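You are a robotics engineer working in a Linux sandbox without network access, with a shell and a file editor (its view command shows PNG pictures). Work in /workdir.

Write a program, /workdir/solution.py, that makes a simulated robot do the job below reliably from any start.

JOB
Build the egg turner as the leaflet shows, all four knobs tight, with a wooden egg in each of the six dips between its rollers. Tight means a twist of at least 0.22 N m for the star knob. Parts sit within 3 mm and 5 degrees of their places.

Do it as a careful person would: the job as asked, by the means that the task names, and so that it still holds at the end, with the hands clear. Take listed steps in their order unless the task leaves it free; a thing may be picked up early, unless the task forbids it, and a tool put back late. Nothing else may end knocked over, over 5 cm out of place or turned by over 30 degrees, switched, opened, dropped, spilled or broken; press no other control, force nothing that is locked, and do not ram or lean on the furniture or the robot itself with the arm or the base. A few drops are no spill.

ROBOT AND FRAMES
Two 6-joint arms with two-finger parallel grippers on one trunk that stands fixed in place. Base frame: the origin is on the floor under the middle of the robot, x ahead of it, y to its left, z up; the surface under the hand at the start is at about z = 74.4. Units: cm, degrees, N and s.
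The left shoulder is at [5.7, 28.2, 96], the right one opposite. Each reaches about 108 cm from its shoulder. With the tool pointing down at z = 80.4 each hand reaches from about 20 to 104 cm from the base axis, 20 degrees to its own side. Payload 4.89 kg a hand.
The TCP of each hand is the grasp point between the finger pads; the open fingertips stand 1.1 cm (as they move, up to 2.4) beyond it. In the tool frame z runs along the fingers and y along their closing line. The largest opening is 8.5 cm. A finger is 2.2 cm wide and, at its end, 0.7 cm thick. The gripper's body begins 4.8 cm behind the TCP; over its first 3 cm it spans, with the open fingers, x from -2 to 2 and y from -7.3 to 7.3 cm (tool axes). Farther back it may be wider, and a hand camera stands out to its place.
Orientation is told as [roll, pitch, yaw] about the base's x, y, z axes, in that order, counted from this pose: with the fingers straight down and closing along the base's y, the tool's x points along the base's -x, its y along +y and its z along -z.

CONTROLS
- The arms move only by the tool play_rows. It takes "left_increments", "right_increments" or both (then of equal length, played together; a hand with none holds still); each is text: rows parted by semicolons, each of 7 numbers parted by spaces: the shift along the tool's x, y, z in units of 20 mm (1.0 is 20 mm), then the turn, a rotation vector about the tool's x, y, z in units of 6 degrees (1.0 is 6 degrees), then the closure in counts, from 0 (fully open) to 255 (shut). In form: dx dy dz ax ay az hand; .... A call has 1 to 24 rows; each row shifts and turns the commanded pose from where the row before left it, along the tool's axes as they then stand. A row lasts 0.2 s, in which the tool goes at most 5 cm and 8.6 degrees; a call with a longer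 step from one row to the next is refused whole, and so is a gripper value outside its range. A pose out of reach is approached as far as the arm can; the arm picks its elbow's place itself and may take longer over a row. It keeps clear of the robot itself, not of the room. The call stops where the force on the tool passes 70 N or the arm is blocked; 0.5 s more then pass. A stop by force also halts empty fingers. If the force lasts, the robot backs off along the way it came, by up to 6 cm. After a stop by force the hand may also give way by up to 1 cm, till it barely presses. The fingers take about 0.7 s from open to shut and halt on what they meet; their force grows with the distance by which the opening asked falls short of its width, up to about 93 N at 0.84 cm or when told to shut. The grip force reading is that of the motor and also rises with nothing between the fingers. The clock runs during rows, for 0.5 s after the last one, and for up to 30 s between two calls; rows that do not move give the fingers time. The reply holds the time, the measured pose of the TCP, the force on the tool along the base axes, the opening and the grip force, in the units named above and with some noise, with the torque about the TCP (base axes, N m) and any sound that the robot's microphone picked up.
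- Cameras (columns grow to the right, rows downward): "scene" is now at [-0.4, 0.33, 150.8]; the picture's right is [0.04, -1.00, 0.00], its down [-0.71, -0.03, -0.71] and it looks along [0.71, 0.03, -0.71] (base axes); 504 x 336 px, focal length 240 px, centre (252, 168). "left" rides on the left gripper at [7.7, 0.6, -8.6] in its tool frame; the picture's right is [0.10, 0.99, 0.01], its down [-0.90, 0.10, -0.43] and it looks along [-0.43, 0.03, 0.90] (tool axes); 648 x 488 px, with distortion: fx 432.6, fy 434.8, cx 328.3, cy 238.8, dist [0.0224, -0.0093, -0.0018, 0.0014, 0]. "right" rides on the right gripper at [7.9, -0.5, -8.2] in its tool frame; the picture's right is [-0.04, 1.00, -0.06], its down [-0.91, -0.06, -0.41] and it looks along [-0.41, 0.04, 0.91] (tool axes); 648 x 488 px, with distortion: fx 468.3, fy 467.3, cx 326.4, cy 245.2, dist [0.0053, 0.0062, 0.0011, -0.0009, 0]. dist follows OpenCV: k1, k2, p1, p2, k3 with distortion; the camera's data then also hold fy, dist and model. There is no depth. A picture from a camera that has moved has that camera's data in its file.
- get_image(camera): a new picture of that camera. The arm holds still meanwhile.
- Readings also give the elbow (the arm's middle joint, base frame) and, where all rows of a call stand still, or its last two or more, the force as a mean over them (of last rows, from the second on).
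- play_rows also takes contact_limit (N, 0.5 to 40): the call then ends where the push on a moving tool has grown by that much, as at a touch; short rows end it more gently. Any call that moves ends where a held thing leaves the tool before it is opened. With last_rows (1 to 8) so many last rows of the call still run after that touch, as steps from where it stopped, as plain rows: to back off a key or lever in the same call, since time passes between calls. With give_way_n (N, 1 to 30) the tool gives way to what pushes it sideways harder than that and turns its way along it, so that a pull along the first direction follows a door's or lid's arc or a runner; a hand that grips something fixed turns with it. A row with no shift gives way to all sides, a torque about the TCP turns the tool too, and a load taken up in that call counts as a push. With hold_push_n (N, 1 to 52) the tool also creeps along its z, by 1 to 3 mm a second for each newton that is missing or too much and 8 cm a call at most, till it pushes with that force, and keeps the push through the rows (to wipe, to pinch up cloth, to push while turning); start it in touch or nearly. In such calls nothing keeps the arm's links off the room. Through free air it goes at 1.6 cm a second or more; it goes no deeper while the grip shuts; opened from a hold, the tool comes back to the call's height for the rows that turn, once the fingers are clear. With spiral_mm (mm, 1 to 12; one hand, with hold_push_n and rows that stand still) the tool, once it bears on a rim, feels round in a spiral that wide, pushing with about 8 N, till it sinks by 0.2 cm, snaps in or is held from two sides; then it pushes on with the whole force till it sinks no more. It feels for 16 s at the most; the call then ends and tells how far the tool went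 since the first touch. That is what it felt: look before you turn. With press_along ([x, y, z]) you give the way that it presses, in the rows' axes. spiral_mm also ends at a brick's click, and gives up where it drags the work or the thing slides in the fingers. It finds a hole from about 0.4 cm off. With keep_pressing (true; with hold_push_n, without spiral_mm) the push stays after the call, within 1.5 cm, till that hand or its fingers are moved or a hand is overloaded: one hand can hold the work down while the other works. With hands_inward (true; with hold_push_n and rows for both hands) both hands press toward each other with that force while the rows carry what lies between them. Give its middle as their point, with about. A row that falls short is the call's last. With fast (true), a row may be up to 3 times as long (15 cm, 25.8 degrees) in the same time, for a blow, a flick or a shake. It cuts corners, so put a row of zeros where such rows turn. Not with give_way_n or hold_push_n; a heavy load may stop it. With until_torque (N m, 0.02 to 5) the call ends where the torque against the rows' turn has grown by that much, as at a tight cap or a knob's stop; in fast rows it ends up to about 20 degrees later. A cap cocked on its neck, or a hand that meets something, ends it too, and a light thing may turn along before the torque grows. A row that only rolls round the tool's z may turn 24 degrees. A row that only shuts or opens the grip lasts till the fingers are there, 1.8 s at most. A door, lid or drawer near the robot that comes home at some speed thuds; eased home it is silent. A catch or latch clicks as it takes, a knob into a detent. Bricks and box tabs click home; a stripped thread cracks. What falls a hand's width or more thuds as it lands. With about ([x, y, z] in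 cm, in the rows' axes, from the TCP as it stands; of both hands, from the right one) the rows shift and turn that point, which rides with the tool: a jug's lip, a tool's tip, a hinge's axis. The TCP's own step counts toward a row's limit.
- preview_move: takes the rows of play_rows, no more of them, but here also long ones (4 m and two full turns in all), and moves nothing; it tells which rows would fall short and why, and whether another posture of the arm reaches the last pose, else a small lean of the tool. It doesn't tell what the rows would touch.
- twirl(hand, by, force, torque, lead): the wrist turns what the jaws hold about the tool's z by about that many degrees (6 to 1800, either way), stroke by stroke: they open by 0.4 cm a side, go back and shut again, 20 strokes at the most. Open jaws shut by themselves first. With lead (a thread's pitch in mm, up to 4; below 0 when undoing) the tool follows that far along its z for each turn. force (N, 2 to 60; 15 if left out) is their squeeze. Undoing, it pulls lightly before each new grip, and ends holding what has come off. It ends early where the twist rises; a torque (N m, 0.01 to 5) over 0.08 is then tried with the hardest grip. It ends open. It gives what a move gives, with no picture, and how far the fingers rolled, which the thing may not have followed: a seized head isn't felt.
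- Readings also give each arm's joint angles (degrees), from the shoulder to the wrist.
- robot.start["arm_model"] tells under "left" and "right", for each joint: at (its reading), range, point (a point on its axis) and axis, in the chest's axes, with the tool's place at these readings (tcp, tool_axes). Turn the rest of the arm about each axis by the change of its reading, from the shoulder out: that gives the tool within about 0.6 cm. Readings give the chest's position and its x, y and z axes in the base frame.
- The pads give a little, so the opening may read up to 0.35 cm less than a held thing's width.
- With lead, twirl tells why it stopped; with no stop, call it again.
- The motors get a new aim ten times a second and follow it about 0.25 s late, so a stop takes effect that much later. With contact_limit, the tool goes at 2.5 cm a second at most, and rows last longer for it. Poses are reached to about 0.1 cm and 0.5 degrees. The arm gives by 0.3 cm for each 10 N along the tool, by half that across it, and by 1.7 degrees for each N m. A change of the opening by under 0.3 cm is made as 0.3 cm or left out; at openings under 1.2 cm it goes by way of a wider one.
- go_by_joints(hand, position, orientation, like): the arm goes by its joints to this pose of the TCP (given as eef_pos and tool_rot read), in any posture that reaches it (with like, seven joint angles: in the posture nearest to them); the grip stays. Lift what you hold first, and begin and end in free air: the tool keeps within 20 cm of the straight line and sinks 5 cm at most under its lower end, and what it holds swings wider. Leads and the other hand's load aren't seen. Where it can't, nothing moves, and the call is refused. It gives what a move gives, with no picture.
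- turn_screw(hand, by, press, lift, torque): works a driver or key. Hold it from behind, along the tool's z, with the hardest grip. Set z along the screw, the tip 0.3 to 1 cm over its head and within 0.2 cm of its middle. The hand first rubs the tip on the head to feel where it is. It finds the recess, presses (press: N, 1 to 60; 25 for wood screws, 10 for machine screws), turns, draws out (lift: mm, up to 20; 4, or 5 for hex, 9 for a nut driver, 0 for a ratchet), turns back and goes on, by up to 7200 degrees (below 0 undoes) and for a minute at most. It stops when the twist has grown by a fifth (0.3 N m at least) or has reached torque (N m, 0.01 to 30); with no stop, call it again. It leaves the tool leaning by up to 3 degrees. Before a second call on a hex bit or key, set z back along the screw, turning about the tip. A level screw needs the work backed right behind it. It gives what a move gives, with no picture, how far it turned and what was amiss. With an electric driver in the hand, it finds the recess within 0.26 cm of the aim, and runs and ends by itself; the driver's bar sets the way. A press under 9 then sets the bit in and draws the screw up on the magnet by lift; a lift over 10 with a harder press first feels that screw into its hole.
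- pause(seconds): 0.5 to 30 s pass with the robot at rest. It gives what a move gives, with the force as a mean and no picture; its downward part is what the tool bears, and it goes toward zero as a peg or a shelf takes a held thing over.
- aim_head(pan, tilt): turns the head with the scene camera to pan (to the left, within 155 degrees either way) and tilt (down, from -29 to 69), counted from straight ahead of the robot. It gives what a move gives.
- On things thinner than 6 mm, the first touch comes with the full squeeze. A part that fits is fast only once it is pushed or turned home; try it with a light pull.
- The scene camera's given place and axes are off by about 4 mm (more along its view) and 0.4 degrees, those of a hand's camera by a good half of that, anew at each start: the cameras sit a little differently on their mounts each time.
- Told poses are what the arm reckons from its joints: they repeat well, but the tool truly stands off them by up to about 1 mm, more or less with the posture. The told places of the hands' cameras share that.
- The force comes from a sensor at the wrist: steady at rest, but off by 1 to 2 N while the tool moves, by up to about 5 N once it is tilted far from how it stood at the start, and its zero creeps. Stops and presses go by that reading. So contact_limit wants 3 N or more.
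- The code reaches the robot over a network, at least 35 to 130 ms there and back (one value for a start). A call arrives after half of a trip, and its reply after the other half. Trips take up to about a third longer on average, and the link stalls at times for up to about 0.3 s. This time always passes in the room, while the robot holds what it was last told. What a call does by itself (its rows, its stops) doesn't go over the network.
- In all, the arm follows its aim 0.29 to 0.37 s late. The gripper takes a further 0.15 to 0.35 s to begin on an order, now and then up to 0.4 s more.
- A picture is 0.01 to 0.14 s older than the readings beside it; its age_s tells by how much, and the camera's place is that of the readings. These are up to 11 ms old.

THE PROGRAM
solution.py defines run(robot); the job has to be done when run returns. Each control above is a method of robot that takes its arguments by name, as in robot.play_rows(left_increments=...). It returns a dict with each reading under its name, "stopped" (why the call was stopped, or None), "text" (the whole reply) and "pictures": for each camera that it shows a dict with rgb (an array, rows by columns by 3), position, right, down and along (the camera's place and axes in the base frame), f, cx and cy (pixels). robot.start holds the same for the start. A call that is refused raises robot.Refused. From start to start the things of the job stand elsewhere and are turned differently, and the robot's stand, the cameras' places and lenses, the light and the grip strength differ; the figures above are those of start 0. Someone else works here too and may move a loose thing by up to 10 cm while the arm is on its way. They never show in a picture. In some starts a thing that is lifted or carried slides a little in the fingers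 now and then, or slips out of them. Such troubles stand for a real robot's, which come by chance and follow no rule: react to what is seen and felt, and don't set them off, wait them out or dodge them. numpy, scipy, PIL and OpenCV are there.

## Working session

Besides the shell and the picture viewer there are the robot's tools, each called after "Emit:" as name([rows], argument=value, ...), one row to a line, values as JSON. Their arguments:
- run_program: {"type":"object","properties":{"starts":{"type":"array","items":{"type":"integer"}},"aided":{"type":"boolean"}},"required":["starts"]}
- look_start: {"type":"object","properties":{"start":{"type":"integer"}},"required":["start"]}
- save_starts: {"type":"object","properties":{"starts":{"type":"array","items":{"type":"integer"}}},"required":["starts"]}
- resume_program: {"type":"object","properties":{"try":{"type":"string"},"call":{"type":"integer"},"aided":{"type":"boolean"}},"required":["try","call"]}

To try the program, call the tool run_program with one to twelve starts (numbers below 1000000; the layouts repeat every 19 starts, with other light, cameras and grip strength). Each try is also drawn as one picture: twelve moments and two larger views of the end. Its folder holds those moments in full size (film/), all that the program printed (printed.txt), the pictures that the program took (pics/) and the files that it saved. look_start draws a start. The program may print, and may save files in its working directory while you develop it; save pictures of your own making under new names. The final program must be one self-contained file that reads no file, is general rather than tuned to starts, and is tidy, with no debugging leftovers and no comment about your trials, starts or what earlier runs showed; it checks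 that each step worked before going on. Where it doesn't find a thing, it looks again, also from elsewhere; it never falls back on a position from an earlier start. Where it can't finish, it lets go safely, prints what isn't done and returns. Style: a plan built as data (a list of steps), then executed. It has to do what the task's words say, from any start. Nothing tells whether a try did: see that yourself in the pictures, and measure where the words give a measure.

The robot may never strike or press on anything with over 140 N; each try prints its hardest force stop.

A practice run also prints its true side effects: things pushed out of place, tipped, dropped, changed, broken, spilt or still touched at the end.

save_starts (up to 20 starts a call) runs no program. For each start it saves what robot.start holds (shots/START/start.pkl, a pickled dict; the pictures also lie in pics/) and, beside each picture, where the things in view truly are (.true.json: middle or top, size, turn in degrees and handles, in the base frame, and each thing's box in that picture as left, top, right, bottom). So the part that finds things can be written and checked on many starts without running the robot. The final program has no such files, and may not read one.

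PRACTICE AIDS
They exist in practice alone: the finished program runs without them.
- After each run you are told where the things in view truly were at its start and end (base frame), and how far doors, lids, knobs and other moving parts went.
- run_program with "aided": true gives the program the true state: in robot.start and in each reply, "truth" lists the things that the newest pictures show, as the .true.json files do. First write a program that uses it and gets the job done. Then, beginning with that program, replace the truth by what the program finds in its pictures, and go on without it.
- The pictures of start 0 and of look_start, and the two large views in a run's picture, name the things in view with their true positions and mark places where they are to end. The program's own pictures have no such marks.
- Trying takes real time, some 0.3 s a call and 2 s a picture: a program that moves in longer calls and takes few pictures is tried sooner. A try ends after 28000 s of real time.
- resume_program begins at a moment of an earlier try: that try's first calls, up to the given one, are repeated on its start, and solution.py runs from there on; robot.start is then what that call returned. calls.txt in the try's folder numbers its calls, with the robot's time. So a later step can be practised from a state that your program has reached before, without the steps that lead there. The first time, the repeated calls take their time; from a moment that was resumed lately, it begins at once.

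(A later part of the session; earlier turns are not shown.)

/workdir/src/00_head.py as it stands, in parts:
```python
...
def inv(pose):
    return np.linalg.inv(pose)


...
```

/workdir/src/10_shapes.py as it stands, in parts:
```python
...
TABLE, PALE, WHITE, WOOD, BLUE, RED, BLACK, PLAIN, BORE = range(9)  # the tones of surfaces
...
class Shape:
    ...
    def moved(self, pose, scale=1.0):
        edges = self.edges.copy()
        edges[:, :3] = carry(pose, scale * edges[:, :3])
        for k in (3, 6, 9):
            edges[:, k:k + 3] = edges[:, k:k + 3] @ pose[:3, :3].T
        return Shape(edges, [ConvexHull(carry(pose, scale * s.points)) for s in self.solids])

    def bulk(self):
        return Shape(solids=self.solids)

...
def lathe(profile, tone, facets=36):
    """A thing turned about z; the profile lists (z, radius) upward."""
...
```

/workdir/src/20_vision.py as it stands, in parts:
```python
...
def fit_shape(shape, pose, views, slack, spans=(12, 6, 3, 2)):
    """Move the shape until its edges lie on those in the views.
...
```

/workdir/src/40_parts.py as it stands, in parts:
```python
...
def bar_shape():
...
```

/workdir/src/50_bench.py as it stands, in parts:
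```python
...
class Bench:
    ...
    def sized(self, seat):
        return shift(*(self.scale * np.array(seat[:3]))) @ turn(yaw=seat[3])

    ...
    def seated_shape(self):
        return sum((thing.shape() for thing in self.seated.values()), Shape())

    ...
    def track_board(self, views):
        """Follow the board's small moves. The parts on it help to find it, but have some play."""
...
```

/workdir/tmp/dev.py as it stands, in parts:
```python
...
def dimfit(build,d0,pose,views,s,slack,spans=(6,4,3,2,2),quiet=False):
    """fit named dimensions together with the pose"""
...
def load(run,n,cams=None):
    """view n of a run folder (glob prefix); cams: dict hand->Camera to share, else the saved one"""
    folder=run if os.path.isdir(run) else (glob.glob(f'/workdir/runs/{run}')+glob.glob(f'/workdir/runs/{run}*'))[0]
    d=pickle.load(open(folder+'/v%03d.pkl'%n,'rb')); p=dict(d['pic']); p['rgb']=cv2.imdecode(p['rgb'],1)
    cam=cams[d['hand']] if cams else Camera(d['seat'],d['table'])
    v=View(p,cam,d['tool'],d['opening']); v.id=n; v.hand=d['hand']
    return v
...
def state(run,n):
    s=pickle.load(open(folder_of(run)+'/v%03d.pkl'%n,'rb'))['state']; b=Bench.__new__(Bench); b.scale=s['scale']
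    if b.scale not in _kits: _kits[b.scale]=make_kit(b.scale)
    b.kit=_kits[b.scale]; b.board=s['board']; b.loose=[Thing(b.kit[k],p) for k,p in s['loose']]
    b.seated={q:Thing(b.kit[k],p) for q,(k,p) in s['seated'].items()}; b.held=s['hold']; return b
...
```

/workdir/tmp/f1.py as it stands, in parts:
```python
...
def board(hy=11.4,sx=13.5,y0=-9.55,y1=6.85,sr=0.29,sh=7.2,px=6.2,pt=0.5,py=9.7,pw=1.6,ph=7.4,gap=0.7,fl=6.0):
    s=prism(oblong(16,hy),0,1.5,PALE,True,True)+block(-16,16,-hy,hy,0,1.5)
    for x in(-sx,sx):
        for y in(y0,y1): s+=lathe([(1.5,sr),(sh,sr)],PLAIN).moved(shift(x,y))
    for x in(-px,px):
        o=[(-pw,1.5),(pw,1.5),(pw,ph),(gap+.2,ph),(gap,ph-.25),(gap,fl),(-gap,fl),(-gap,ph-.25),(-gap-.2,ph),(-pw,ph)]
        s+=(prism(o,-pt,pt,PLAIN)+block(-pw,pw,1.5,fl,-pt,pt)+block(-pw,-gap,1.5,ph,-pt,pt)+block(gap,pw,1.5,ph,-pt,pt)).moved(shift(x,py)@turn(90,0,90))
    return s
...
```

```bash
cd /workdir && cat src/70_job.py src/80_plan.py
```

```text
# ---------------------------------------------------------------- the job

def stance(x, y, z, lean=0.0, yaw=0.0):
    return shift(x, y, z) @ turn(0, -lean, yaw) @ DOWN


class Job:
    """The robot at work."""

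    def __init__(self, robot):
        self.link = Link(robot)
        self.arms = [Arm(self.link, name) for name in ("left", "right")]
        self.bench = Bench()
        self.hold = None

    # moving about

    def other(self, arm):
        return self.arms[arm is self.arms[0]]

    def park(self, arm):
        """Take the hand out of the way, to where its camera overlooks the board."""
        rest = stance(49, 41 * arm.side, 104, 46, -46 * arm.side)
        if apart(arm.aim, rest) > 1:
            arm.go(*self.route(arm, rest))

    def route(self, arm, target):
        """Waypoints that lead over everything on the table and swing clear of the leaflet."""
        if self.bench.back is None:
            return [target]
        points = gripper_points(arm.asked)
        if self.hold and self.hold.arm is arm:
            points = np.vstack([points, carry(inv(self.hold.tool), self.hold.thing.kind.shape.corners())])
        clear = self.bench.table + 11.5 * self.bench.scale
        start, end = (raised(pose, max(0, clear - carry(pose, points)[:, 2].min())) for pose in (arm.aim, target))
        if np.linalg.norm(rotation_vector(inv(start) @ end)) < 3 and apart(start, end) < 3:
            return [start, end, target]
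        limit = self.bench.back - np.linalg.norm(points[:, :2], axis=1).max()
        return [start, *(shift(min(0, limit - pose[0, 3])) @ pose for pose in (start, end)), end, target]

    def travel(self, arm, target):
        self.park(self.other(arm))
        arm.go(*self.route(arm, target), step=3.0 if self.hold else 4.5)

    def look_from(self, arm, poses):
        views = []
        for pose in poses:
            self.travel(arm, pose)
            views.append(arm.look())
        return views

    def overview(self, arm):
        return self.look_from(arm, [stance(x, arm.side * y, 112, lean) for x, y, lean in OVERVIEW])

    # getting to know the table

    def touch_board(self, arm):
        """The height of the board's top, felt with shut fingers."""
        spot = self.bench.front @ stance(3.5, 1.0 * arm.side, BOARD_TOP + tip_length(0))
        spot = arm.within_reach(raised(spot, 3))
        arm.asked = 0
        self.travel(arm, spot)
        if not arm.feel(raised(spot, -5.5), 4, step=0.15):
            raise Trouble("the board was not felt where it was seen")
        top = arm.pose[2, 3] - tip_length(0)
        arm.go(raised(spot, 8))
        arm.asked = WIDE_OPEN
        return top

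    def survey(self):
        """Find the board, learn both cameras on it, and find the loose things."""
        bench, views = self.bench, []
        for arm in self.arms[::-1]:
            arm.asked = WIDE_OPEN
            wide = self.overview(arm)
            arm.camera.table = table_colour(wide)
            if not bench.find_board(wide[-2:], TABLE_HEIGHT if bench.board is None else bench.table):
                raise Trouble("the base board was not found")
            self.bench.back = bench.board[0, 3] + 11.4 * bench.scale
            top = self.touch_board(arm)
            close = self.look_from(arm, [bench.front @ stance(x, arm.side * y, 26, lean, arm.side * yaw)
                                         for x, y, lean, yaw in BOARD_VIEWS])
            bench.calibrate(arm.camera, wide[-2:] + close, top)
            views += wide + close
        self.take_stock(views)

    def take_stock(self, views):
        bench = self.bench
        bench.loose = [thing for kind in bench.kit.values() if kind.name != "board"
                       for thing in bench.find(kind, views)]
        bench.bare = bench.bare_table(views)

    # taking and placing

    def follow(self, thing, view):
        """Update a loose thing's pose from a view; tells how far it was off."""
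        fit = fit_shape(thing.kind.shape, thing.pose, [view], np.array(thing.kind.slack) / 8)
        note("follow", thing.kind.name, fit.support, fit.count, inv(thing.pose) @ fit.pose)
        if fit.support < 0.6:
            raise Trouble(f"the {thing.kind.name} is no longer where it was")
        off, thing.pose = apart(fit.pose, thing.pose), fit.pose
        return off

    def take(self, step, hold):
        arm, thing = hold.arm, hold.thing

        def grasp():
            return levelled(thing.pose) @ hold.tool

        arm.asked = WIDE_OPEN
        self.travel(arm, raised(grasp(), 11))
        self.follow(thing, arm.look())
        arm.asked = hold.opening
        arm.go(raised(grasp(), 11), raised(grasp(), 3.5), step=1.5)
        self.follow(thing, arm.look())
        arm.go(raised(grasp(), 3.0))
        if arm.feel(grasp(), 6, step=0.35):
            raise Trouble(f"the fingers met something beside the {thing.kind.name}")
        width = arm.grip(hold.width - step.squeeze)
        note("width", width, hold.width, arm.reading("grasp_force"))
        if abs(width + 0.1 - hold.width) > 0.3:
            raise Trouble(f"the {thing.kind.name} was not gripped")
        self.hold = hold
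        self.bench.loose.remove(thing)
        arm.go(raised(arm.aim, 3), step=0.8)

    def check_hold(self, view, slack):
        """Fit the held part in a view; gives its move in the tool frame."""
        hold = self.hold
        shape = hold.thing.kind.shape.moved(inv(hold.tool))
        fit = fit_shape(shape, hold.arm.pose, [view], slack)
        note("in hand", fit.support, fit.count, inv(hold.arm.pose) @ fit.pose)
        view.cover([carry(fit.pose, shape.corners())])
        return inv(hold.arm.pose) @ fit.pose

    def line_up(self, step, seat):
        """Bring the held part over its seat, by views that show both."""
        hold, bench = self.hold, self.bench
        arm = hold.arm

        def over(height):
            return raised(hold.tool_at(bench.place(seat)), height)

        aside = 3 * unit(over(0)[:3, 0] * [1, 1, 0])
        self.travel(arm, shift(*aside * (aside[0] < 1.5)) @ over(17 - seat[2]))
        side_view = self.other(arm).look()
        side_view.cover([carry(arm.pose, np.vstack([gripper_points(arm.opening), gripper_points(WIDE_OPEN) - [0, 0, 15]]))])
        tilt = rotation_vector(self.check_hold(side_view, (0.1, 0.1, 0.1, 0, 2, 0)))[1]
        if step.kind not in ("knob", "egg"):
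            hold.tool = hold.tool @ turn(pitch=-tilt)
        view = arm.look()
        note("   own", inv(arm.pose) @ fit_shape(hold.thing.kind.shape.moved(inv(hold.tool)), arm.pose, [view], (0.1, 0.02, 0.03, 0, 2, 0.1)).pose)
        hold.tool = hold.tool @ inv(self.check_hold(view, (0.1, 0.02, 0.02, 0, 0, 0)))
        bench.track_board([view])
        arm.go(over(14 - seat[2]), over(step.hover * bench.scale), step=1.5)
        hold.tool = hold.tool @ inv(self.check_hold(arm.look(), (0.1, 0.02, 0.02, 0, 0, 0)))
        arm.go(over(step.hover * bench.scale))

    def lower(self, step, seat):
        arm, home = self.hold.arm, self.hold.tool_at(self.bench.place(seat))
        touched = arm.feel(raised(home, self.hold.drop or -0.4), 5, step=0.2)
        short = arm.pose[2, 3] - home[2, 3]
        note("lowered", touched, short, arm.reading("ft_force"), arm.reading("ft_torque"))
        if short > 0.25 + self.hold.drop:
            raise Trouble(f"the {step.kind} stopped {short:.1f} cm short of its seat")

    def start_thread(self, step, seat):
        """Set the knob on its stud and turn it until a light pull shows that it has caught."""
        hold, arm = self.hold, self.hold.arm
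        for x, y in [(0, 0), *(0.2 * ring(6)[[0, 3, 1, 4, 2, 5]])]:
            stud = self.bench.place(seat) @ shift(x, y)
            arm.go(hold.tool_at(raised(stud, 1.5)))
            free = arm.reading("ft_force")[2]
            arm.feel(hold.tool_at(raised(stud, 0.4)), 4, step=0.1)
            height = (arm.aim - hold.tool_at(stud))[2, 3]
            note("touch", height, arm.reading("ft_force")[2] - free)
            arm.play([hold.tool_at(stud @ shift(z=height - 0.08) @ turn(yaw=-7.5 * k)) for k in range(9)])
            note("turned", (arm.pose - hold.tool_at(stud))[2, 3], arm.reading("ft_force")[2] - free)
            arm.play([at_height(arm.aim, arm.pose[2, 3] + 0.14)])
            note("pull", (arm.pose - hold.tool_at(stud))[2, 3], arm.reading("ft_force")[2] - free)
            if arm.reading("ft_force")[2] < free - 1.5:
                arm.play([raised(arm.aim, -0.14)])
                return
            arm.feel(raised(arm.aim, 0.6), 4, step=0.1)
        raise Trouble("the knob does not catch on its stud")

    def screw_on(self, step, seat):
        """Run the knob down stroke by stroke, and tighten it by the torque at the wrist."""
        self.start_thread(step, seat)
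        hold, arm = self.hold, self.hold.arm
        hold.opening = hold.width + 1.2
        knob = levelled(arm.pose @ inv(hold.tool))
        stroke, span = choose_stroke(self.bench, arm, step.grips[0], knob)
        note("stroke", span, stroke[0] @ DOWN)
        arm.grip(hold.opening)
        arm.go(raised(arm.aim, 2), raised(knob @ stroke[0], 2), knob @ stroke[0], step=1.0)
        for turned in range(0, 3600, span):
            poses = [raised(knob @ pose, -min(0.75, THREAD_LEAD * turned / 360)) for pose in stroke]
            if turned:
                arm.grip(hold.opening)
                arm.play(poses[:-1:2][::-1], fast=True)
            free = arm.reading("ft_torque")[2]
            width = arm.grip(hold.width - step.squeeze)
            if width < hold.width - 0.4:
                raise Trouble("the knob is off its stud")
            if arm.play(poses[1:], until_torque=0.12):
                note("stop", turned, arm.reading("ft_torque")[2] - free, arm.reading("ft_force"), width)
            while arm.reading("ft_torque")[2] - free < TIGHT and rotation_vector(arm.aim @ inv(poses[-1]))[2] > 1:
                arm.play([knob @ turn(yaw=-3) @ inv(knob) @ arm.aim])
                note("   torque", arm.reading("ft_torque")[2] - free)
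            if arm.reading("ft_torque")[2] - free >= TIGHT:
                note("tight", turned, arm.reading("ft_torque")[2] - free, arm.reading("ft_force"), arm.opening)
                hold.yaw = yaw_of(inv(self.bench.place(seat)) @ arm.pose @ inv(stroke[0]))
                return
        raise Trouble("the knob does not get tight")

    def let_go(self):
        arm = self.hold.arm
        arm.grip(self.hold.opening)
        self.hold = None
        arm.go(raised(arm.aim, 4), step=1.0)

    def inspect(self, kind, seat, guess, views):
        """Enter the part as seated if the views show it in its seat."""
        bench = self.bench
        bench.seated[seat] = Thing(kind, inv(bench.board) @ guess)
        bench.track_board(views[:1])
        thing = bench.seated.pop(seat)
        around = (bench.kit["board"].shape + bench.seated_shape()).bulk().moved(inv(thing.pose))
        fit = fit_shape(kind.shape + around, bench.board @ thing.pose, views, (0.2, 0.2, 0.2, 0, kind.slack[4] + 0.5, kind.slack[5]))
        off = inv(bench.board @ thing.pose) @ fit.pose
        note("seated", kind.name, fit.support, fit.count, off)
        bench.seated[seat] = Thing(kind, thing.pose @ off)

    def draw_board(self):
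        """Draw the board toward the robot by the rail in the hand, as far as the table is bare."""
        bench, arm = self.bench, self.hold.arm
        across = np.linspace(-16, 16, 65) * bench.scale
        way = 0.5
        while way < LONGEST_DRAW and on_map(bench.bare, carry(bench.front, [(-way - 0.5, y, 0) for y in across])).min() > 0.1:
            way += 0.1
        move = shift(*(-way * bench.front[:3, 0]))
        note("draw", way, arm.feel(move @ arm.aim, 20, step=0.4), arm.reading("ft_force"))
        bench.board = move @ bench.board

    def mount(self, step, seat):
        bench = self.bench
        kind = bench.kit[step.kind]
        things = [thing for thing in bench.loose if thing.kind is kind]
        hold = choose_hold(bench, self.arms, step, things, bench.place(seat), step.turns)
        if not hold:
            raise Trouble(f"no {kind.name} can be brought there")
        note("hold", kind.name, seat, hold.arm.name, hold.tool @ DOWN, hold.yaw, hold.opening - hold.width, hold.cost)
        self.take(step, hold)
        self.line_up(step, seat)
        step.lower(self, step, seat)
        if not bench.seated:
            self.draw_board()
        self.let_go()
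        hold.arm.asked = WIDE_OPEN
        hold.arm.go(raised(hold.arm.aim, 5), step=1.5)
        views = [hold.arm.look(), self.other(hold.arm).look()]
        views[1].cover([carry(hold.arm.pose, np.vstack([gripper_points(WIDE_OPEN), gripper_points(WIDE_OPEN) - [0, 0, 15]]))])
        self.inspect(kind, seat, bench.place(seat) @ turn(yaw=hold.yaw), views)


# ---------------------------------------------------------------- the plan

TABLE_HEIGHT = 74.4      # roughly; the true height is felt
LONGEST_DRAW = 4.2       # by which the board may be drawn nearer
TIGHT = 0.38             # N m, well over the 0.22 that is asked
THREAD_LEAD = 0.1
OVERVIEW = [(56, 42, 0), (68, 52, 12), (66, 26, 12), (58, 5, 3)]      # x, y to the arm's side, lean
BOARD_VIEWS = [(-1, -4, 0, 70), (-5, 0, 8, 0), (2, 10, 5, -90)]       # the same from the board's front, and yaw


@dataclass
class Step:
    text: str
    kind: str
    seats: list        # x, y, z and yaw in the board's frame
    order: tuple       # the seats are filled in this direction (x and y of the base frame)
    grips: list
    squeeze: float     # by how much the opening asked falls short of the part's width
    turns: dict        # the turns at which the part fits its seat, and how much each is disliked
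    hover: float       # the height over the seat at which the part is still free
    lower: callable = Job.lower
    sweep: tuple = (0,)


BOTH_WAYS = {0: 0.0, 180: 0.0}
ROWS = (PLAIN_ROW, POST_ROW)


def side_grips(costs, z, width, depth, floor, drop=0.0):
    """Grips across a long part, best with the camera over its nearer end."""
    return [Grip(end * x, z, yaw, width, depth, floor, cost + (1.5 if (end < 0) != (yaw == 0) else 0), drop)
            for x, cost in costs.items() for end in (-1, 1) for yaw in (0, 180)]


PLAN = [
    Step("two rails over the studs", "rail", [(0, y, BOARD_TOP, 0) for y in ROWS], (1, 0),
         side_grips({7.6: 0, 11.4: 0.5, 5.2: 0.7, 1.0: 2}, 2.6, 1.8, 1.0, 1.3), 1.0, BOTH_WAYS, 6.3),
    Step("four rollers in the notches, wheels by the posts", "roller",
         [(x, ROLLER_ROW, AXLE_HEIGHT, 90) for x in NOTCHES], (0, -1),
         [Grip(x, 0, yaw, 3.63, 0.9, 1.4) for x in (-WAIST, WAIST) for yaw in (0, 180)], 0.8, {0: 0.0}, 3.2),
    Step("two keeper strips over the studs", "strip", [(0, y, RAIL_TOP, 0) for y in ROWS], (1, 0),
         side_grips({6.2: 0, 0.1: 2}, 0.55, 1.8, 0.35, 0.35, drop=0.6)
         + side_grips({13.0: 0.5}, 0.55, 1.8, 0.35, 0.35), 1.0, BOTH_WAYS, 2.7),
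    Step("four star knobs, tight", "knob", [(x, y, STRIP_TOP, 0) for x in (-STUD_X, STUD_X) for y in ROWS], (-1, -2),
         [Grip(0, 1.8, yaw, 2.65, 0.65, 1.1) for yaw in range(0, 360, 60)], 0.5,
         dict.fromkeys(range(0, 360, 15), 0.0), 1.8, Job.screw_on, sweep=(0, 30, 60)),
    Step("the push bar in the posts", "bar", [(0, BAR_ROW, 6.3, 0)], (1, 0),
         side_grips({3.2: 0, 10.2: 0.8}, 0.6, 1.2, 0.45, 0.45)
         + [Grip(0, 2.3, yaw, 2.0, 0.5, 0.95, 1.0) for yaw in (90, -90)], 0.8, BOTH_WAYS, 2.0),
    Step("an egg in each dip", "egg",
         [(x, ROLLER_ROW + y, AXLE_HEIGHT + 2.0, 90) for x in (-6.2, 0, 6.2) for y in (-WAIST, WAIST)], (-4, -1),
         [Grip(-0.25, 0, yaw, 3.96, 0.55, 1.1, drop=0.6) for yaw in (0, 180)], 0.5, {0: 0.0, 180: 2.0}, 2.0),
]


def run(robot):
    job = Job(robot)
    job.survey()
    work(job)


def work(job):
    for step in PLAN:
        for seat in sorted(step.seats, key=lambda seat: job.bench.place(seat)[:2, 3] @ step.order):
            if seat not in job.bench.seated:
                job.mount(step, seat)
```

```bash
cd /workdir && cat mk.py show.py tmp/hook.py tmp/dev.py tmp/ed.py; cat tmp/t7.py
```

```text
#!/usr/bin/env python3
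"""mk.py [--ck runs/X/ckN.pkl] [extra.py ...] : build a development solution.py"""
import sys,glob,base64,zlib
a=sys.argv[1:]; s=''.join(open(f).read() for f in sorted(glob.glob('/workdir/src/*.py')))+open('/workdir/tmp/hook.py').read()
if a and a[0]=='--ck':
    s+='\n_CK=%r\n'%base64.b64encode(zlib.compress(open(glob.glob(a[1])[0],'rb').read()))
    s+='def resumed(robot):\n    job=Job(robot); _restore(job,_pk.loads(_zl.decompress(_b64.b64decode(_CK)))); return job\n'
    s+='def run(robot):\n    work(resumed(robot))\n'; a=a[2:]
for f in a: s+='\n'+(open(f).read() if f.endswith('.py') else f+'\n')
open('/workdir/solution.py','w').write(s); compile(s,'solution.py','exec')
#!/usr/bin/env python3
"""show.py run n,n,n [columns] [size] [p]"""
exec(open('/workdir/tmp/dev.py').read())
a=sys.argv; ns=list(map(int,a[2].split(','))); c=int(a[3]) if len(a)>3 else 3; k=float(a[4]) if len(a)>4 else .8
ims=[plain(load(a[1],n),k) if len(a)>5 else overlay(a[1],n,k) for n in ns]
grid(ims,min(c,len(ns)))

# ---- development only
import pickle as _pk, time as _tm, traceback as _tb, base64 as _b64, zlib as _zl
_loud=False; _truth=[]; _n=[0]; _calls=[0]; _job=[None]
def _fmt(a):
    if isinstance(a,np.ndarray) and a.shape==(4,4): return '<%.2f %.2f %.2f | %.2f %.2f %.2f>'%(*place_of(a),*Rotation.from_matrix(a[:3,:3]).as_euler('xyz',degrees=True))
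    if isinstance(a,(float,np.floating)): return '%.2f'%a
    if isinstance(a,(list,tuple,np.ndarray)): return '['+' '.join(map(_fmt,a))+']'
    return str(a)
def note(*a): print('c%d v%d'%(_calls[0],_n[0]-1),*map(_fmt,a))
def _state(job):
    b=job.bench; h=job.hold
    return dict(scale=b.scale,board=b.board,loose=[(t.kind.name,t.pose) for t in b.loose],seated={k:(t.kind.name,t.pose) for k,t in b.seated.items()},
        back=b.back,arms=[(a.camera.seat,a.camera.table,a.aim,a.asked) for a in job.arms],calls=_calls[0],n=_n[0],
        hold=h and dict(h.__dict__,arm=h.arm.name,thing=(h.thing.kind.name,h.thing.pose)))
def _restore(job,s):
    b=job.bench; b.resize(s['scale']); b.board=s['board']; b.loose=[Thing(b.kit[k],p) for k,p in s['loose']]
    b.seated={q:Thing(b.kit[k],p) for q,(k,p) in s['seated'].items()}; b.back=s['back']; b.bare=s.get('bare')
    if b.bare is not None: b.bare=b.bare.astype(np.float32)/20
    for a,(seat,table,aim,asked) in zip(job.arms,s['arms']): a.camera.seat,a.camera.table,a.aim,a.asked=seat,table,aim,asked
    _calls[0],_n[0]=s['calls'],s['n']; h=s['hold']
    if h: job.hold=Hold(**dict(h,arm=job.arms[h['arm']=='right'],thing=Thing(b.kit[h['thing'][0]],h['thing'][1])))
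def _look(self):
    r=self.link.robot.get_image(camera=self.name); pic=r["pictures"][self.name]; _calls[0]+=1
    h=_job[0].hold; _truth[:]=r.get('truth') or []
    if h and _truth:
        P=h.arm.pose@inv(h.tool); c=[t for t in _truth if h.thing.kind.name in t['name'].split()]
        if c:
            t=min(c,key=lambda t:np.linalg.norm(t['centre']-place_of(P))); note('   truth held',t['centre'],t['tilt'],t['foot_top_z'],'mine',P)
    v=View(pic,self.camera,self.pose,self.opening); v.id=_n[0]; _n[0]+=1
    d=dict(pic); d['rgb']=cv2.imencode('.png',d['rgb'])[1]
    _pk.dump(dict(pic=d,hand=self.name,tool=self.pose,opening=self.opening,seat=self.camera.seat,table=self.camera.table,state=_state(_job[0])),open('v%03d.pkl'%v.id,'wb'))
    return v
Arm.look=_look
_call=Link.call
def _counted(self,control,**k):
    _calls[0]+=1; r=_call(self,control,**k)
    extra=[l for l in r['text'].split('\n') if 'sound' in l.lower() or 'heard' in l.lower()]
    if (r['stopped'] and (_loud or 'contact_limit' not in k and 'until_torque' not in k)) or extra: note('REPLY',control,r['stopped'],extra)
    return r
Link.call=_counted
_init=Job.__init__
def _init2(self,robot): _init(self,robot); _job[0]=self
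Job.__init__=_init2
def checkpoint(text=''):
    s=_state(_job[0]); b=_job[0].bench
    if getattr(b,'bare',None) is not None: s['bare']=np.clip(b.bare*20,0,255).astype('u1')
    _pk.dump(s,open('ck%d.pkl'%_calls[0],'wb')); note('== CHECKPOINT',text,'clock',_job[0].link.reply['clock'])
_mount=Job.mount
def _mount2(self,step,seat):
    checkpoint(step.kind); return _mount(self,step,seat)
Job.mount=_mount2
_w=work
def work(job):
    _w(job); checkpoint("end")
import glob,pickle,json,numpy as np,cv2,sys,os,re
np.set_printoptions(precision=3,suppress=True,linewidth=170)
exec(''.join(open(f).read() for f in sorted(glob.glob('/workdir/src/*.py'))))
def pklview(run,name,cam,h):
    d=pickle.load(open(glob.glob(f'/workdir/runs/{run}*')[0]+f'/{name}.pkl','rb')); r=d['read']
    return View(d,cam,shift(*r[h+'_eef_pos'])@turn(*r[h+'_tool_rot'])@DOWN,r[h+'_grip_width'])
def draw(view,items,k=1,span=3):
    im=cv2.resize((255*(view.rgb/255)**0.8*(0.6+0.4*view.clear[...,None])).astype('u1')[:,:,::-1],None,fx=k,fy=k,interpolation=cv2.INTER_CUBIC)
    for sh,pose in items:
        T=inv(view.pose)@pose; P,n,f,w=match_edges(view,sh,T,span)
        if not len(P): continue
        for a,b,c in zip(view.pixels(carry(T,P)),f,w):
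            ok=c>.5 and np.linalg.norm(a-b)<span/2
            cv2.circle(im,tuple(((a+.5)*k*8-4).round().astype(int)),8,(0,255,0) if ok else (255,0,255),-1,cv2.LINE_AA,3)
    return im[::-1,::-1].copy()
def grid(L,c,out='a.png'):
    L=list(L)
    while len(L)%c: L.append(L[0]*0)
    cv2.imwrite('/workdir/tmp/'+out,np.vstack([np.hstack(L[i:i+c]) for i in range(0,len(L),c)]))
def dimfit(build,d0,pose,views,s,slack,spans=(6,4,3,2,2),quiet=False):
    """fit named dimensions together with the pose"""
    from scipy.optimize import least_squares
    names=list(d0); d=np.array([d0[k] for k in names],float); slack=np.array(slack,float)
    for span in spans:
        sh=build(**dict(zip(names,d))).moved(np.eye(4),s); E=sh.edges
        J=np.array([(build(**dict(zip(names,d+1e-6*e))).edges[:,:3]*s-E[:,:3])/1e-6 for e in np.eye(len(d))])
        M=[]
        for v in views:
            P,n,f,w=match_edges(v,sh,inv(v.pose)@pose,span)
            idx=np.array([np.abs(E[:,:3]-p).sum(1).argmin() for p in P],int); M.append((P,n,f,w,J[:,idx]))
        def res(x):
            T=pose@twist(x[:6]*(slack>0))
            return np.concatenate([w*((v.pixels(carry(inv(v.pose)@T,P+np.tensordot(x[6:],j,1)))-f)*n).sum(1) for v,(P,n,f,w,j) in zip(views,M)]+[x[:6]*.1,x[6:]*1])
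        r=least_squares(res,np.zeros(6+len(d)),loss='cauchy',f_scale=span/4)
        pose=pose@twist(r.x[:6]*(slack>0)); d=d+r.x[6:]
    if not quiet: print({k:round(float(v),3) for k,v in zip(names,d)},place_of(pose),round(yaw_of(pose),2),'med',np.median(np.abs(r.fun)).round(2))
    return build(**dict(zip(names,d))).moved(np.eye(4),s),pose

def load(run,n,cams=None):
    """view n of a run folder (glob prefix); cams: dict hand->Camera to share, else the saved one"""
    folder=run if os.path.isdir(run) else (glob.glob(f'/workdir/runs/{run}')+glob.glob(f'/workdir/runs/{run}*'))[0]
    d=pickle.load(open(folder+'/v%03d.pkl'%n,'rb')); p=dict(d['pic']); p['rgb']=cv2.imdecode(p['rgb'],1)
    cam=cams[d['hand']] if cams else Camera(d['seat'],d['table'])
    v=View(p,cam,d['tool'],d['opening']); v.id=n; v.hand=d['hand']
    return v
def truth(s):
    return json.load(open(f'/workdir/shots/{s}/pics/000_scene.true.json'))['things']
def plain(v,k=1):
    return cv2.resize(v.rgb.astype('u1')[::-1,::-1,::-1].copy(),None,fx=k,fy=k,interpolation=cv2.INTER_AREA)
def fake_arms(s=0):
    class R: pass
    r=R(); r.start=pickle.load(open(f'/workdir/shots/{s}/start.pkl','rb')); link=Link(r)
    return Arm(link,'left'),Arm(link,'right')
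_h=open('/workdir/tmp/hook.py').read(); exec(_h[:_h.index('def _look')])
def folder_of(run): return (glob.glob(f'/workdir/runs/{run}')+sorted(glob.glob(f'/workdir/runs/{run}*')))[0]
_kits={}
def state(run,n):
    s=pickle.load(open(folder_of(run)+'/v%03d.pkl'%n,'rb'))['state']; b=Bench.__new__(Bench); b.scale=s['scale']
    if b.scale not in _kits: _kits[b.scale]=make_kit(b.scale)
    b.kit=_kits[b.scale]; b.board=s['board']; b.loose=[Thing(b.kit[k],p) for k,p in s['loose']]
    b.seated={q:Thing(b.kit[k],p) for q,(k,p) in s['seated'].items()}; b.held=s['hold']; return b
def overlay(run,n,k=1):
    v=load(run,n); b=state(run,n); items=[(t.kind.shape,t.pose) for t in b.loose]
    if b.board is not None: items.append((b.kit['board'].shape+b.seated_shape(),b.board))
    if b.held: items.append((b.kit[b.held['thing'][0]].shape,v.tool@inv(b.held['tool'])))
    im=draw(v,items,k); cv2.putText(im,str(n),(5,20),0,.7,(0,255,255),2); return im
import glob
def _f(n): return glob.glob(f'/workdir/src/{n}*.py')[0]
def rep(n,a,b):
    s=open(_f(n)).read(); assert s.count(a)==1,(s.count(a),a); open(_f(n),'w').write(s.replace(a,b))
def between(n,a,b,new):
    s=open(_f(n)).read(); i=s.index(a); j=s.index(b,i) if b else len(s); open(_f(n),'w').write(s[:i]+new+s[j:])
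exec(open('/workdir/tmp/dev.py').read())
import time
res=pickle.load(open('/workdir/tmp/cal010.pkl','rb'))
for s in map(int,sys.argv[1].split(',')):
    l,r,B,sc=res[s]; cams={'left':Camera(**l),'right':Camera(**r)}
    b=Bench(); b.board=B; b.resize(sc); arms=fake_arms(s)
    f=f'/workdir/tmp/loose{s}.pkl'
    if not os.path.exists(f):
        V=[load(f'010_start{s}',n,cams) for n in range(12)]
        pickle.dump(([(k.name,t.pose) for k in b.kit.values() if k.name!='board' for t in b.find(k,V)],b.bare_table(V)),open(f,'wb'))
    L,bare=pickle.load(open(f,'rb')); b.loose=[Thing(b.kit[k],p) for k,p in L]
    way=.5
    while way < LONGEST_DRAW and on_map(bare, carry(b.front, [(-way - 0.5, y, 0) for y in np.linspace(-16, 16, 65) *sc])).min() > 0.1: way+=.1
    out=[]; t0=time.time()
    for step in PLAN:
        out.append('| '+step.kind)
        for seat in sorted(step.seats, key=lambda seat: b.place(seat)[:2, 3] @ step.order):
            things=[t for t in b.loose if t.kind.name==step.kind]
            h=choose_hold(b,arms,step,things,b.place(seat),step.turns)
            if h:
                b.loose.remove(h.thing); T=h.tool@DOWN
                out.append('%s%.0f/%.0f%s:%.1f'%(h.arm.name[0].upper(),abs(T[0,3]),np.degrees(np.arcsin(T[2,0])),'*' if step.turns[h.yaw] else '',h.cost))
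            else: out.append('NONE')
            if not b.seated: b.board=shift(*(-way*b.front[:3,0]))@b.board
            b.seated[seat]=Thing(b.kit[step.kind],b.sized(seat))
    print(s,'draw %.1f'%way,' '.join(out),'t%.0f'%(time.time()-t0),flush=True)
```

```bash
cd /workdir && ls runs; ls runs/017_start0; cut -c1-260 runs/017_start0/printed.txt | grep -v "   torque"
```

```text
002_start1
003_start0
004_start0
005_start0
006_start0
008_start0
009_start0
010_start1
010_start10
010_start11
010_start13
010_start14
010_start15
010_start2
010_start3
010_start4
010_start6
010_start8
010_start9
011_start0
012_start0
013_start0
014_start0
015_start0
016_start0
017_start0
calls.txt
ck190.pkl
ck275.pkl
ck361.pkl
ck446.pkl
ck529.pkl
film
film.png
pics
printed.txt
solution.py
v056.pkl
v057.pkl
v058.pkl
v059.pkl
v060.pkl
v061.pkl
v062.pkl
v063.pkl
v064.pkl
v065.pkl
v066.pkl
v067.pkl
v068.pkl
v069.pkl
v070.pkl
v071.pkl
v072.pkl
v073.pkl
v074.pkl
v075.pkl
v076.pkl
v077.pkl
v078.pkl
v079.pkl
v080.pkl
v081.pkl
v082.pkl
v083.pkl
v084.pkl
v085.pkl
c190 v55 == CHECKPOINT knob clock 361.60
c190 v55 hold knob [-13.50 6.90 6.50 0] left <0.00 0.00 3.46 | 0.00 0.00 0.00> 90 1.10 -0.55
c192 v56 follow knob 0.97 47 <0.06 -0.00 0.00 | 0.00 0.00 -0.13>
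c194 v57 follow knob 0.90 50 <0.01 0.01 0.00 | 0.00 0.00 -0.01>
c197 v57 width 2.52 2.58 35.00
c200 v58 in hand 0.00 0 <0.00 0.00 0.00 | 0.00 0.00 0.00>
c201 v59    own <-0.05 -0.02 -0.01 | -0.00 -0.26 0.00>
c201 v59 in hand 0.63 27 <-0.07 -0.02 -0.00 | 0.00 0.00 0.00>
c201 v59 board 0.91 0.78 106 <-0.01 0.01 0.00 | 0.00 0.00 0.03>
c203 v60 in hand 0.78 27 <-0.02 -0.02 -0.00 | 0.00 0.00 0.00>
c206 v60 touch 0.60 0.00
c207 v60 turned 0.58 0.20
c208 v60 pull 0.58 -3.40
c209 v60 stroke 180 <0.00 0.00 3.46 | 0.00 0.00 180.00>
c262 v60 stop 2160 -0.15 [-0.10 -0.40 0.10] 2.52
c270 v60 tight 2160 0.44 [-0.70 0.50 1.10] 2.52
c275 v62 board 0.87 0.83 109 <0.12 0.01 0.00 | 0.00 0.00 -0.06>
c275 v62 seated knob 0.84 107 <-0.07 0.02 -0.10 | -0.00 -0.09 0.15>
c275 v62 == CHECKPOINT knob clock 549.30
c275 v62 hold knob [-13.50 -9.70 6.50 0] left <0.00 0.00 3.46 | 0.00 0.00 0.00> 90 1.10 -0.55
c277 v63 follow knob 0.96 47 <0.05 -0.04 0.00 | 0.00 0.00 0.43>
c279 v64 follow knob 0.92 49 <0.02 0.01 0.00 | 0.00 0.00 -0.32>
c282 v64 width 2.52 2.58 35.70
c285 v65 in hand 1.00 1 <0.00 -0.00 0.02 | -0.00 -0.01 0.00>
c286 v66    own <0.01 -0.02 -0.00 | 0.00 0.17 0.00>
c286 v66 in hand 0.68 27 <0.02 -0.02 -0.00 | -0.00 0.00 0.00>
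c286 v66 board 0.94 0.97 91 <-0.01 0.01 0.00 | 0.00 0.00 -0.06>
c288 v67 in hand 0.72 26 <-0.03 -0.01 -0.00 | -0.00 0.00 0.00>
c291 v67 touch 0.61 0.30
c292 v67 turned 0.60 0.10
c293 v67 pull 0.60 -4.90
c294 v67 stroke 180 <0.00 0.00 3.46 | 0.00 0.00 180.00>
c347 v67 stop 2160 -0.14 [0.90 0.50 0.50] 2.52
c356 v67 tight 2160 0.43 [-1.70 0.30 1.30] 2.52
c361 v69 board 0.93 0.93 85 <0.03 0.00 0.00 | 0.00 0.00 -0.01>
c361 v69 seated knob 0.93 104 <-0.06 -0.01 -0.11 | -0.00 -0.06 0.41>
c361 v69 == CHECKPOINT knob clock 743.40
c361 v69 hold knob [13.50 6.90 6.50 0] right <0.00 0.00 3.46 | 0.00 0.00 0.00> 105 1.10 -0.55
c364 v70 follow knob 0.95 47 <0.03 0.04 0.00 | 0.00 0.00 -0.10>
c366 v71 follow knob 0.86 50 <0.02 0.00 -0.00 | 0.00 0.00 -0.12>
c369 v71 width 2.52 2.58 35.30
c372 v72 in hand 0.00 0 <-0.00 -0.00 0.00 | -0.00 0.00 0.00>
c373 v73    own <0.06 0.00 0.01 | -0.00 0.57 -0.00>
c373 v73 in hand 0.58 27 <0.10 0.00 0.01 | -0.00 0.00 0.00>
c373 v73 board 0.81 0.85 98 <-0.03 -0.07 0.00 | 0.00 0.00 -0.08>
c375 v74 in hand 0.75 27 <-0.01 -0.01 0.01 | -0.00 0.00 0.00>
c378 v74 touch 0.75 0.70
c379 v74 turned 0.73 2.80
c380 v74 pull 0.73 -2.00
c381 v74 stroke 180 <0.00 0.00 3.46 | 0.00 0.00 120.00>
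c433 v74 stop 2160 -0.12 [-1.30 0.90 0.80] 2.52
c441 v74 tight 2160 0.41 [-1.10 -0.30 0.00] 2.52
c446 v76 board 0.75 0.80 94 <-0.02 -0.01 0.00 | 0.00 0.00 -0.07>
c446 v76 seated knob 0.95 108 <0.01 -0.02 0.02 | -0.00 -0.05 0.38>
c446 v76 == CHECKPOINT knob clock 931.60
c446 v76 hold knob [13.50 -9.70 6.50 0] right <0.00 0.00 3.46 | 0.00 0.00 0.00> 105 1.10 -0.55
c448 v77 follow knob 0.95 47 <0.05 0.05 0.00 | 0.00 0.00 0.18>
c450 v78 follow knob 0.86 50 <0.03 -0.01 0.00 | 0.00 0.00 -0.01>
c453 v78 width 2.52 2.58 31.90
c456 v79 in hand 0.00 0 <0.00 -0.00 0.00 | 0.00 0.00 -0.00>
c457 v80    own <0.03 0.01 0.01 | -0.00 0.35 -0.00>
c457 v80 in hand 0.75 27 <0.05 0.01 0.00 | 0.00 0.00 -0.00>
c457 v80 board 0.94 0.96 98 <0.05 -0.03 0.00 | 0.00 0.00 -0.02>
c459 v81 in hand 0.75 27 <0.01 -0.01 0.01 | 0.00 0.00 -0.00>
c462 v81 touch 0.60 -0.30
c463 v81 turned 0.58 -0.10
c464 v81 pull 0.59 -5.30
c465 v81 stroke 180 <0.00 0.00 3.46 | 0.00 0.00 120.00>
c517 v81 stop 2160 -0.14 [0.00 1.00 0.00] 2.52
c524 v81 tight 2160 0.39 [1.10 0.70 -0.20] 2.52
c529 v83 board 0.94 0.96 131 <0.07 -0.03 0.00 | 0.00 0.00 -0.09>
c529 v83 seated knob 0.95 108 <-0.02 0.01 -0.01 | 0.00 0.02 0.63>
c529 v83 == CHECKPOINT bar clock 1119.90
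c529 v83 hold bar [0 9.40 6.30 0] left <-0.00 -0.39 4.08 | 0.00 -12.00 90.00> 0 1.10 0.81
c532 v84 follow bar 1.00 139 <0.03 -0.03 -0.00 | 0.00 0.00 -0.02>
c534 v85 follow bar 1.00 137 <0.01 0.02 -0.00 | 0.00 0.00 -0.01>
c537 v85 width 1.52 1.94 26.90
Traceback (most recent call last):
  File "solution.py", line 1329, in run
    work(resumed(robot))
    ~~~~^^^^^^^^^^^^^^^^
  File "solution.py", line 1323, in work
    _w(job); checkpoint("end")
    ~~^^^^^
  File "solution.py", line 1268, in work
    job.mount(step, seat)
    ~~~~~~~~~^^^^^^^^^^^^
  File "solution.py", line 1319, in _mount2
    checkpoint(step.kind); return _mount(self,step,seat)
                                  ~~~~~~^^^^^^^^^^^^^^^^
  File "solution.py", line 1190, in mount
    self.take(step, hold)
    ~~~~~~~~~^^^^^^^^^^^^
  File "solution.py", line 1058, in take
    raise Trouble(f"the {thing.kind.name} was not gripped")
<run_path>.Trouble: the bar was not gripped
```

```bash
cd /workdir && ./show.py 017 61,82,84,85 2 1.2
```

```text
(no output)
```

View /workdir/tmp/a.png

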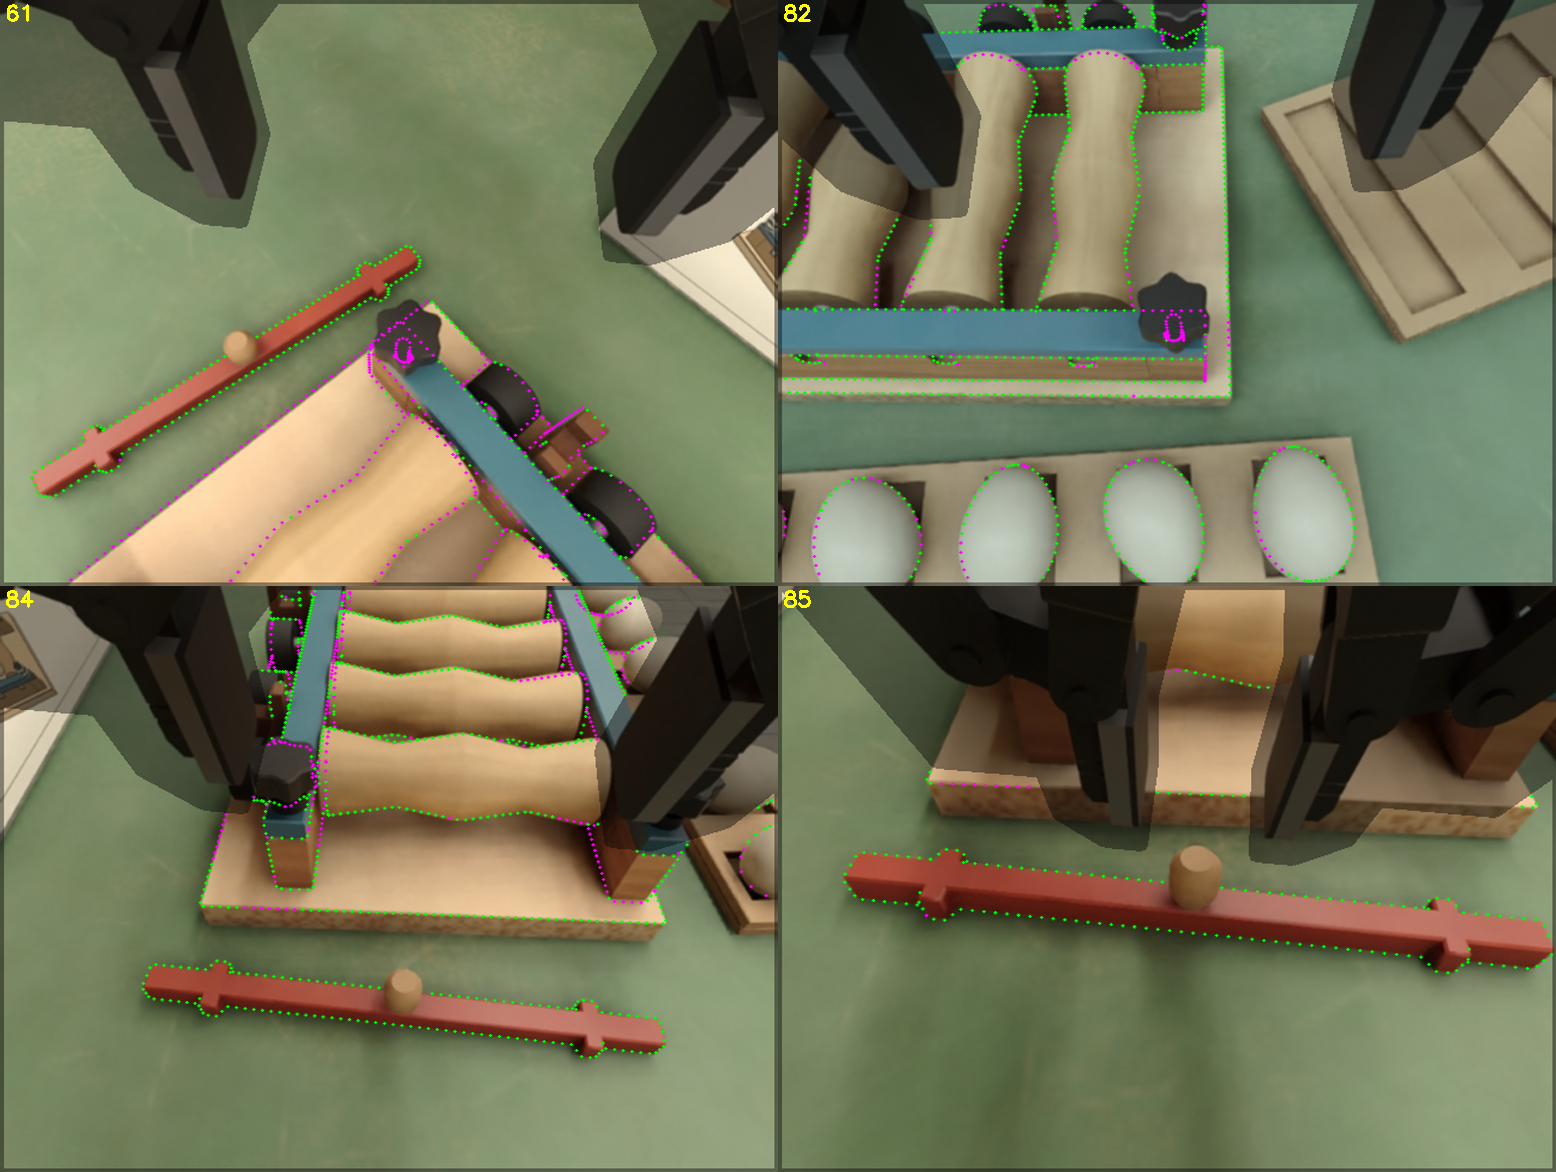

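View /workdir/start0/pics/000_scene.png

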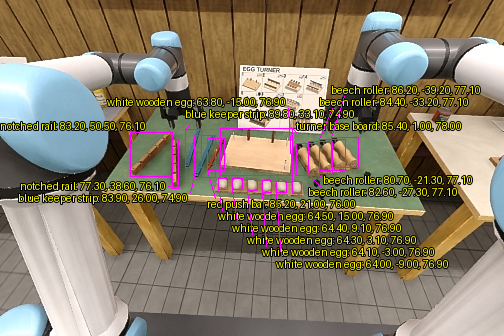

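```bash
cd /workdir && cat > tmp/t8.py <<'E'
exec(open('/workdir/tmp/dev.py').read())
V=[load('017',n) for n in (61,84,85)]; b=state('017',85)
bar=[t for t in b.loose if t.kind.name=='bar'][0]
def build(r0,r1,z1,z2):
    s=bar_shape(); s.solids=s.solids[:3]
    L=lathe([(1.2,.6),(1.9,.8),(2.5,.8),(3.2,.6)],PLAIN)
    E=L.edges; z=E[:,2].copy(); f=np.interp(z,[1.2,1.9,2.5,3.2],[r0/.6,r1/.8,r1/.8,r0/.6]); E[:,:2]*=f[:,None]; E[:,2]=np.interp(z,[1.2,2.2,3.2],[1.2,z1,z2])
    return s+L
dimfit(build,dict(r0=.6,r1=.8,z1=2.2,z2=3.2),bar.pose,V,b.scale,(1,1,0,0,0,1))
for run,ns in (('013',range(30,58)),('017',range(56,86))):
  for n in ns:
    try: v=load(run,n)
    except Exception: continue
    b=state(run,n)
    try: 
        note=lambda *a:None
        b.track_board([v])
    except Trouble: continue
    out=[]
    for seat,t in list(b.seated.items()):
        if t.kind.name!='roller': continue
        b.seated.pop(seat); P=b.sized(seat)
        around=(b.kit['board'].shape+b.seated_shape()).bulk().moved(inv(P))
        f=fit_shape(t.kind.shape+around,b.board@P,[v],(.3,.03,.03,0,0,.1))
        b.seated[seat]=t
        out.append('%5.2f (%.2f %3d)'%((inv(b.board@P)@f.pose)[0,3],f.support,f.count))
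    print(run,n,v.hand[0],*out)
E
python3 tmp/t8.py
```

```text
{'r0': 0.66, 'r1': 0.833, 'z1': 2.546, 'z2': 3.057} [85.186 20.937 74.481] 169.6 med 0.34
013 44 l  0.00 (0.00   0)  0.00 (0.00   0)  0.00 (0.00   0)  0.00 (0.00   0)
013 46 r -0.00 (0.99  81)  0.04 (0.95  90)  0.00 (0.97  83) -0.11 (0.96 128)
013 49 l -0.04 (0.89 127)  0.06 (0.88 138)  0.05 (0.91 103)  0.00 (0.83  71)
013 50 l -0.00 (0.00   0) -0.00 (0.00   0)  0.00 (0.00   0)  0.00 (0.00   0)
013 51 l  0.00 (0.00   0)  0.00 (0.00   0)  0.00 (0.00   0)  0.00 (0.00   0)
013 52 r -0.01 (1.00  71) -0.00 (0.96  80) -0.04 (0.98  73) -0.12 (0.96 116)
013 55 l -0.07 (0.91 138)  0.00 (0.84  91) -0.01 (0.89 114) -0.14 (0.83  45)
017 56 l -0.00 (0.00   0) -0.00 (0.00   0) -0.00 (0.00   0)  0.04 (1.00  15)
017 58 r -0.02 (0.93  60) -0.02 (0.88  67) -0.02 (0.94  62) -0.14 (0.93 102)
017 59 l -0.04 (0.92  83)  0.04 (0.93  89)  0.04 (0.95  62)  0.00 (0.00   0)
017 60 l -0.05 (0.95  52)  0.03 (0.95  40) -0.00 (0.00   0) -0.00 (0.00   0)
017 61 l  0.01 (0.94  86)  0.08 (0.98  49)  0.00 (0.00   0)  0.00 (0.00   0)
017 62 r  0.01 (0.93  60) -0.01 (0.88  67) -0.03 (0.92  62) -0.11 (0.95 102)
017 63 l  0.00 (0.00   0)  0.00 (0.00   0)  0.00 (0.00   0)  0.00 (0.00   0)
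017 65 r  0.01 (0.93  60)  0.02 (0.88  67) -0.00 (0.93  62) -0.11 (0.94 102)
017 66 l -0.03 (0.77  58)  0.09 (0.97  31)  0.07 (0.88  44) -0.02 (1.00  12)
017 67 l -0.09 (0.90  32)  0.08 (0.96  16)  0.00 (0.00   0)  0.00 (0.00   0)
017 68 l  0.21 (0.89  79)  0.28 (0.94  86)  0.28 (1.00  18) -0.00 (0.00   0)
017 69 r  0.12 (0.94  60)  0.14 (0.88  67)  0.11 (0.94  62)  0.01 (0.96 102)
017 70 r -0.00 (0.00   0)  0.00 (0.00   0)  0.00 (0.00   0) -0.00 (0.00   0)
017 72 l  0.16 (0.92  95)  0.23 (0.88  69)  0.25 (0.88  68)  0.18 (0.82  64)
017 73 r  0.16 (0.92  16)  0.22 (0.97  80)  0.21 (0.97 106)  0.12 (0.96  93)
017 74 r  0.00 (0.00   0)  0.19 (1.00   5)  0.23 (0.98  39)  0.14 (0.98  61)
017 75 r  0.00 (0.00   0)  0.25 (0.98  59)  0.22 (0.99  83)  0.15 (0.97  84)
017 76 l  0.19 (0.91  95)  0.27 (0.90  69)  0.27 (0.87  68)  0.22 (0.81  64)
017 79 l  0.21 (0.91  95)  0.30 (0.90  69)  0.28 (0.88  68)  0.22 (0.79  64)
017 80 r  0.30 (0.99   9)  0.33 (0.92  20)  0.04 (0.94  19)  0.07 (0.72  73)
017 81 r  0.00 (0.00   0)  0.24 (1.00   2)  0.03 (0.79  10)  0.03 (0.61  33)
017 82 r  0.17 (0.98  11)  0.30 (0.98  35)  0.25 (0.95  79)  0.21 (0.95 107)
017 83 l  0.25 (0.90  95)  0.32 (0.90  69)  0.29 (0.83  68)  0.21 (0.83  64)
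017 84 l  0.23 (0.98  97)  0.28 (0.92  87)  0.29 (0.94  91)  0.20 (0.88  13)
017 85 l  0.12 (0.99  12)  0.00 (0.00   0)  0.00 (0.00   0)  0.00 (0.00   0)
```

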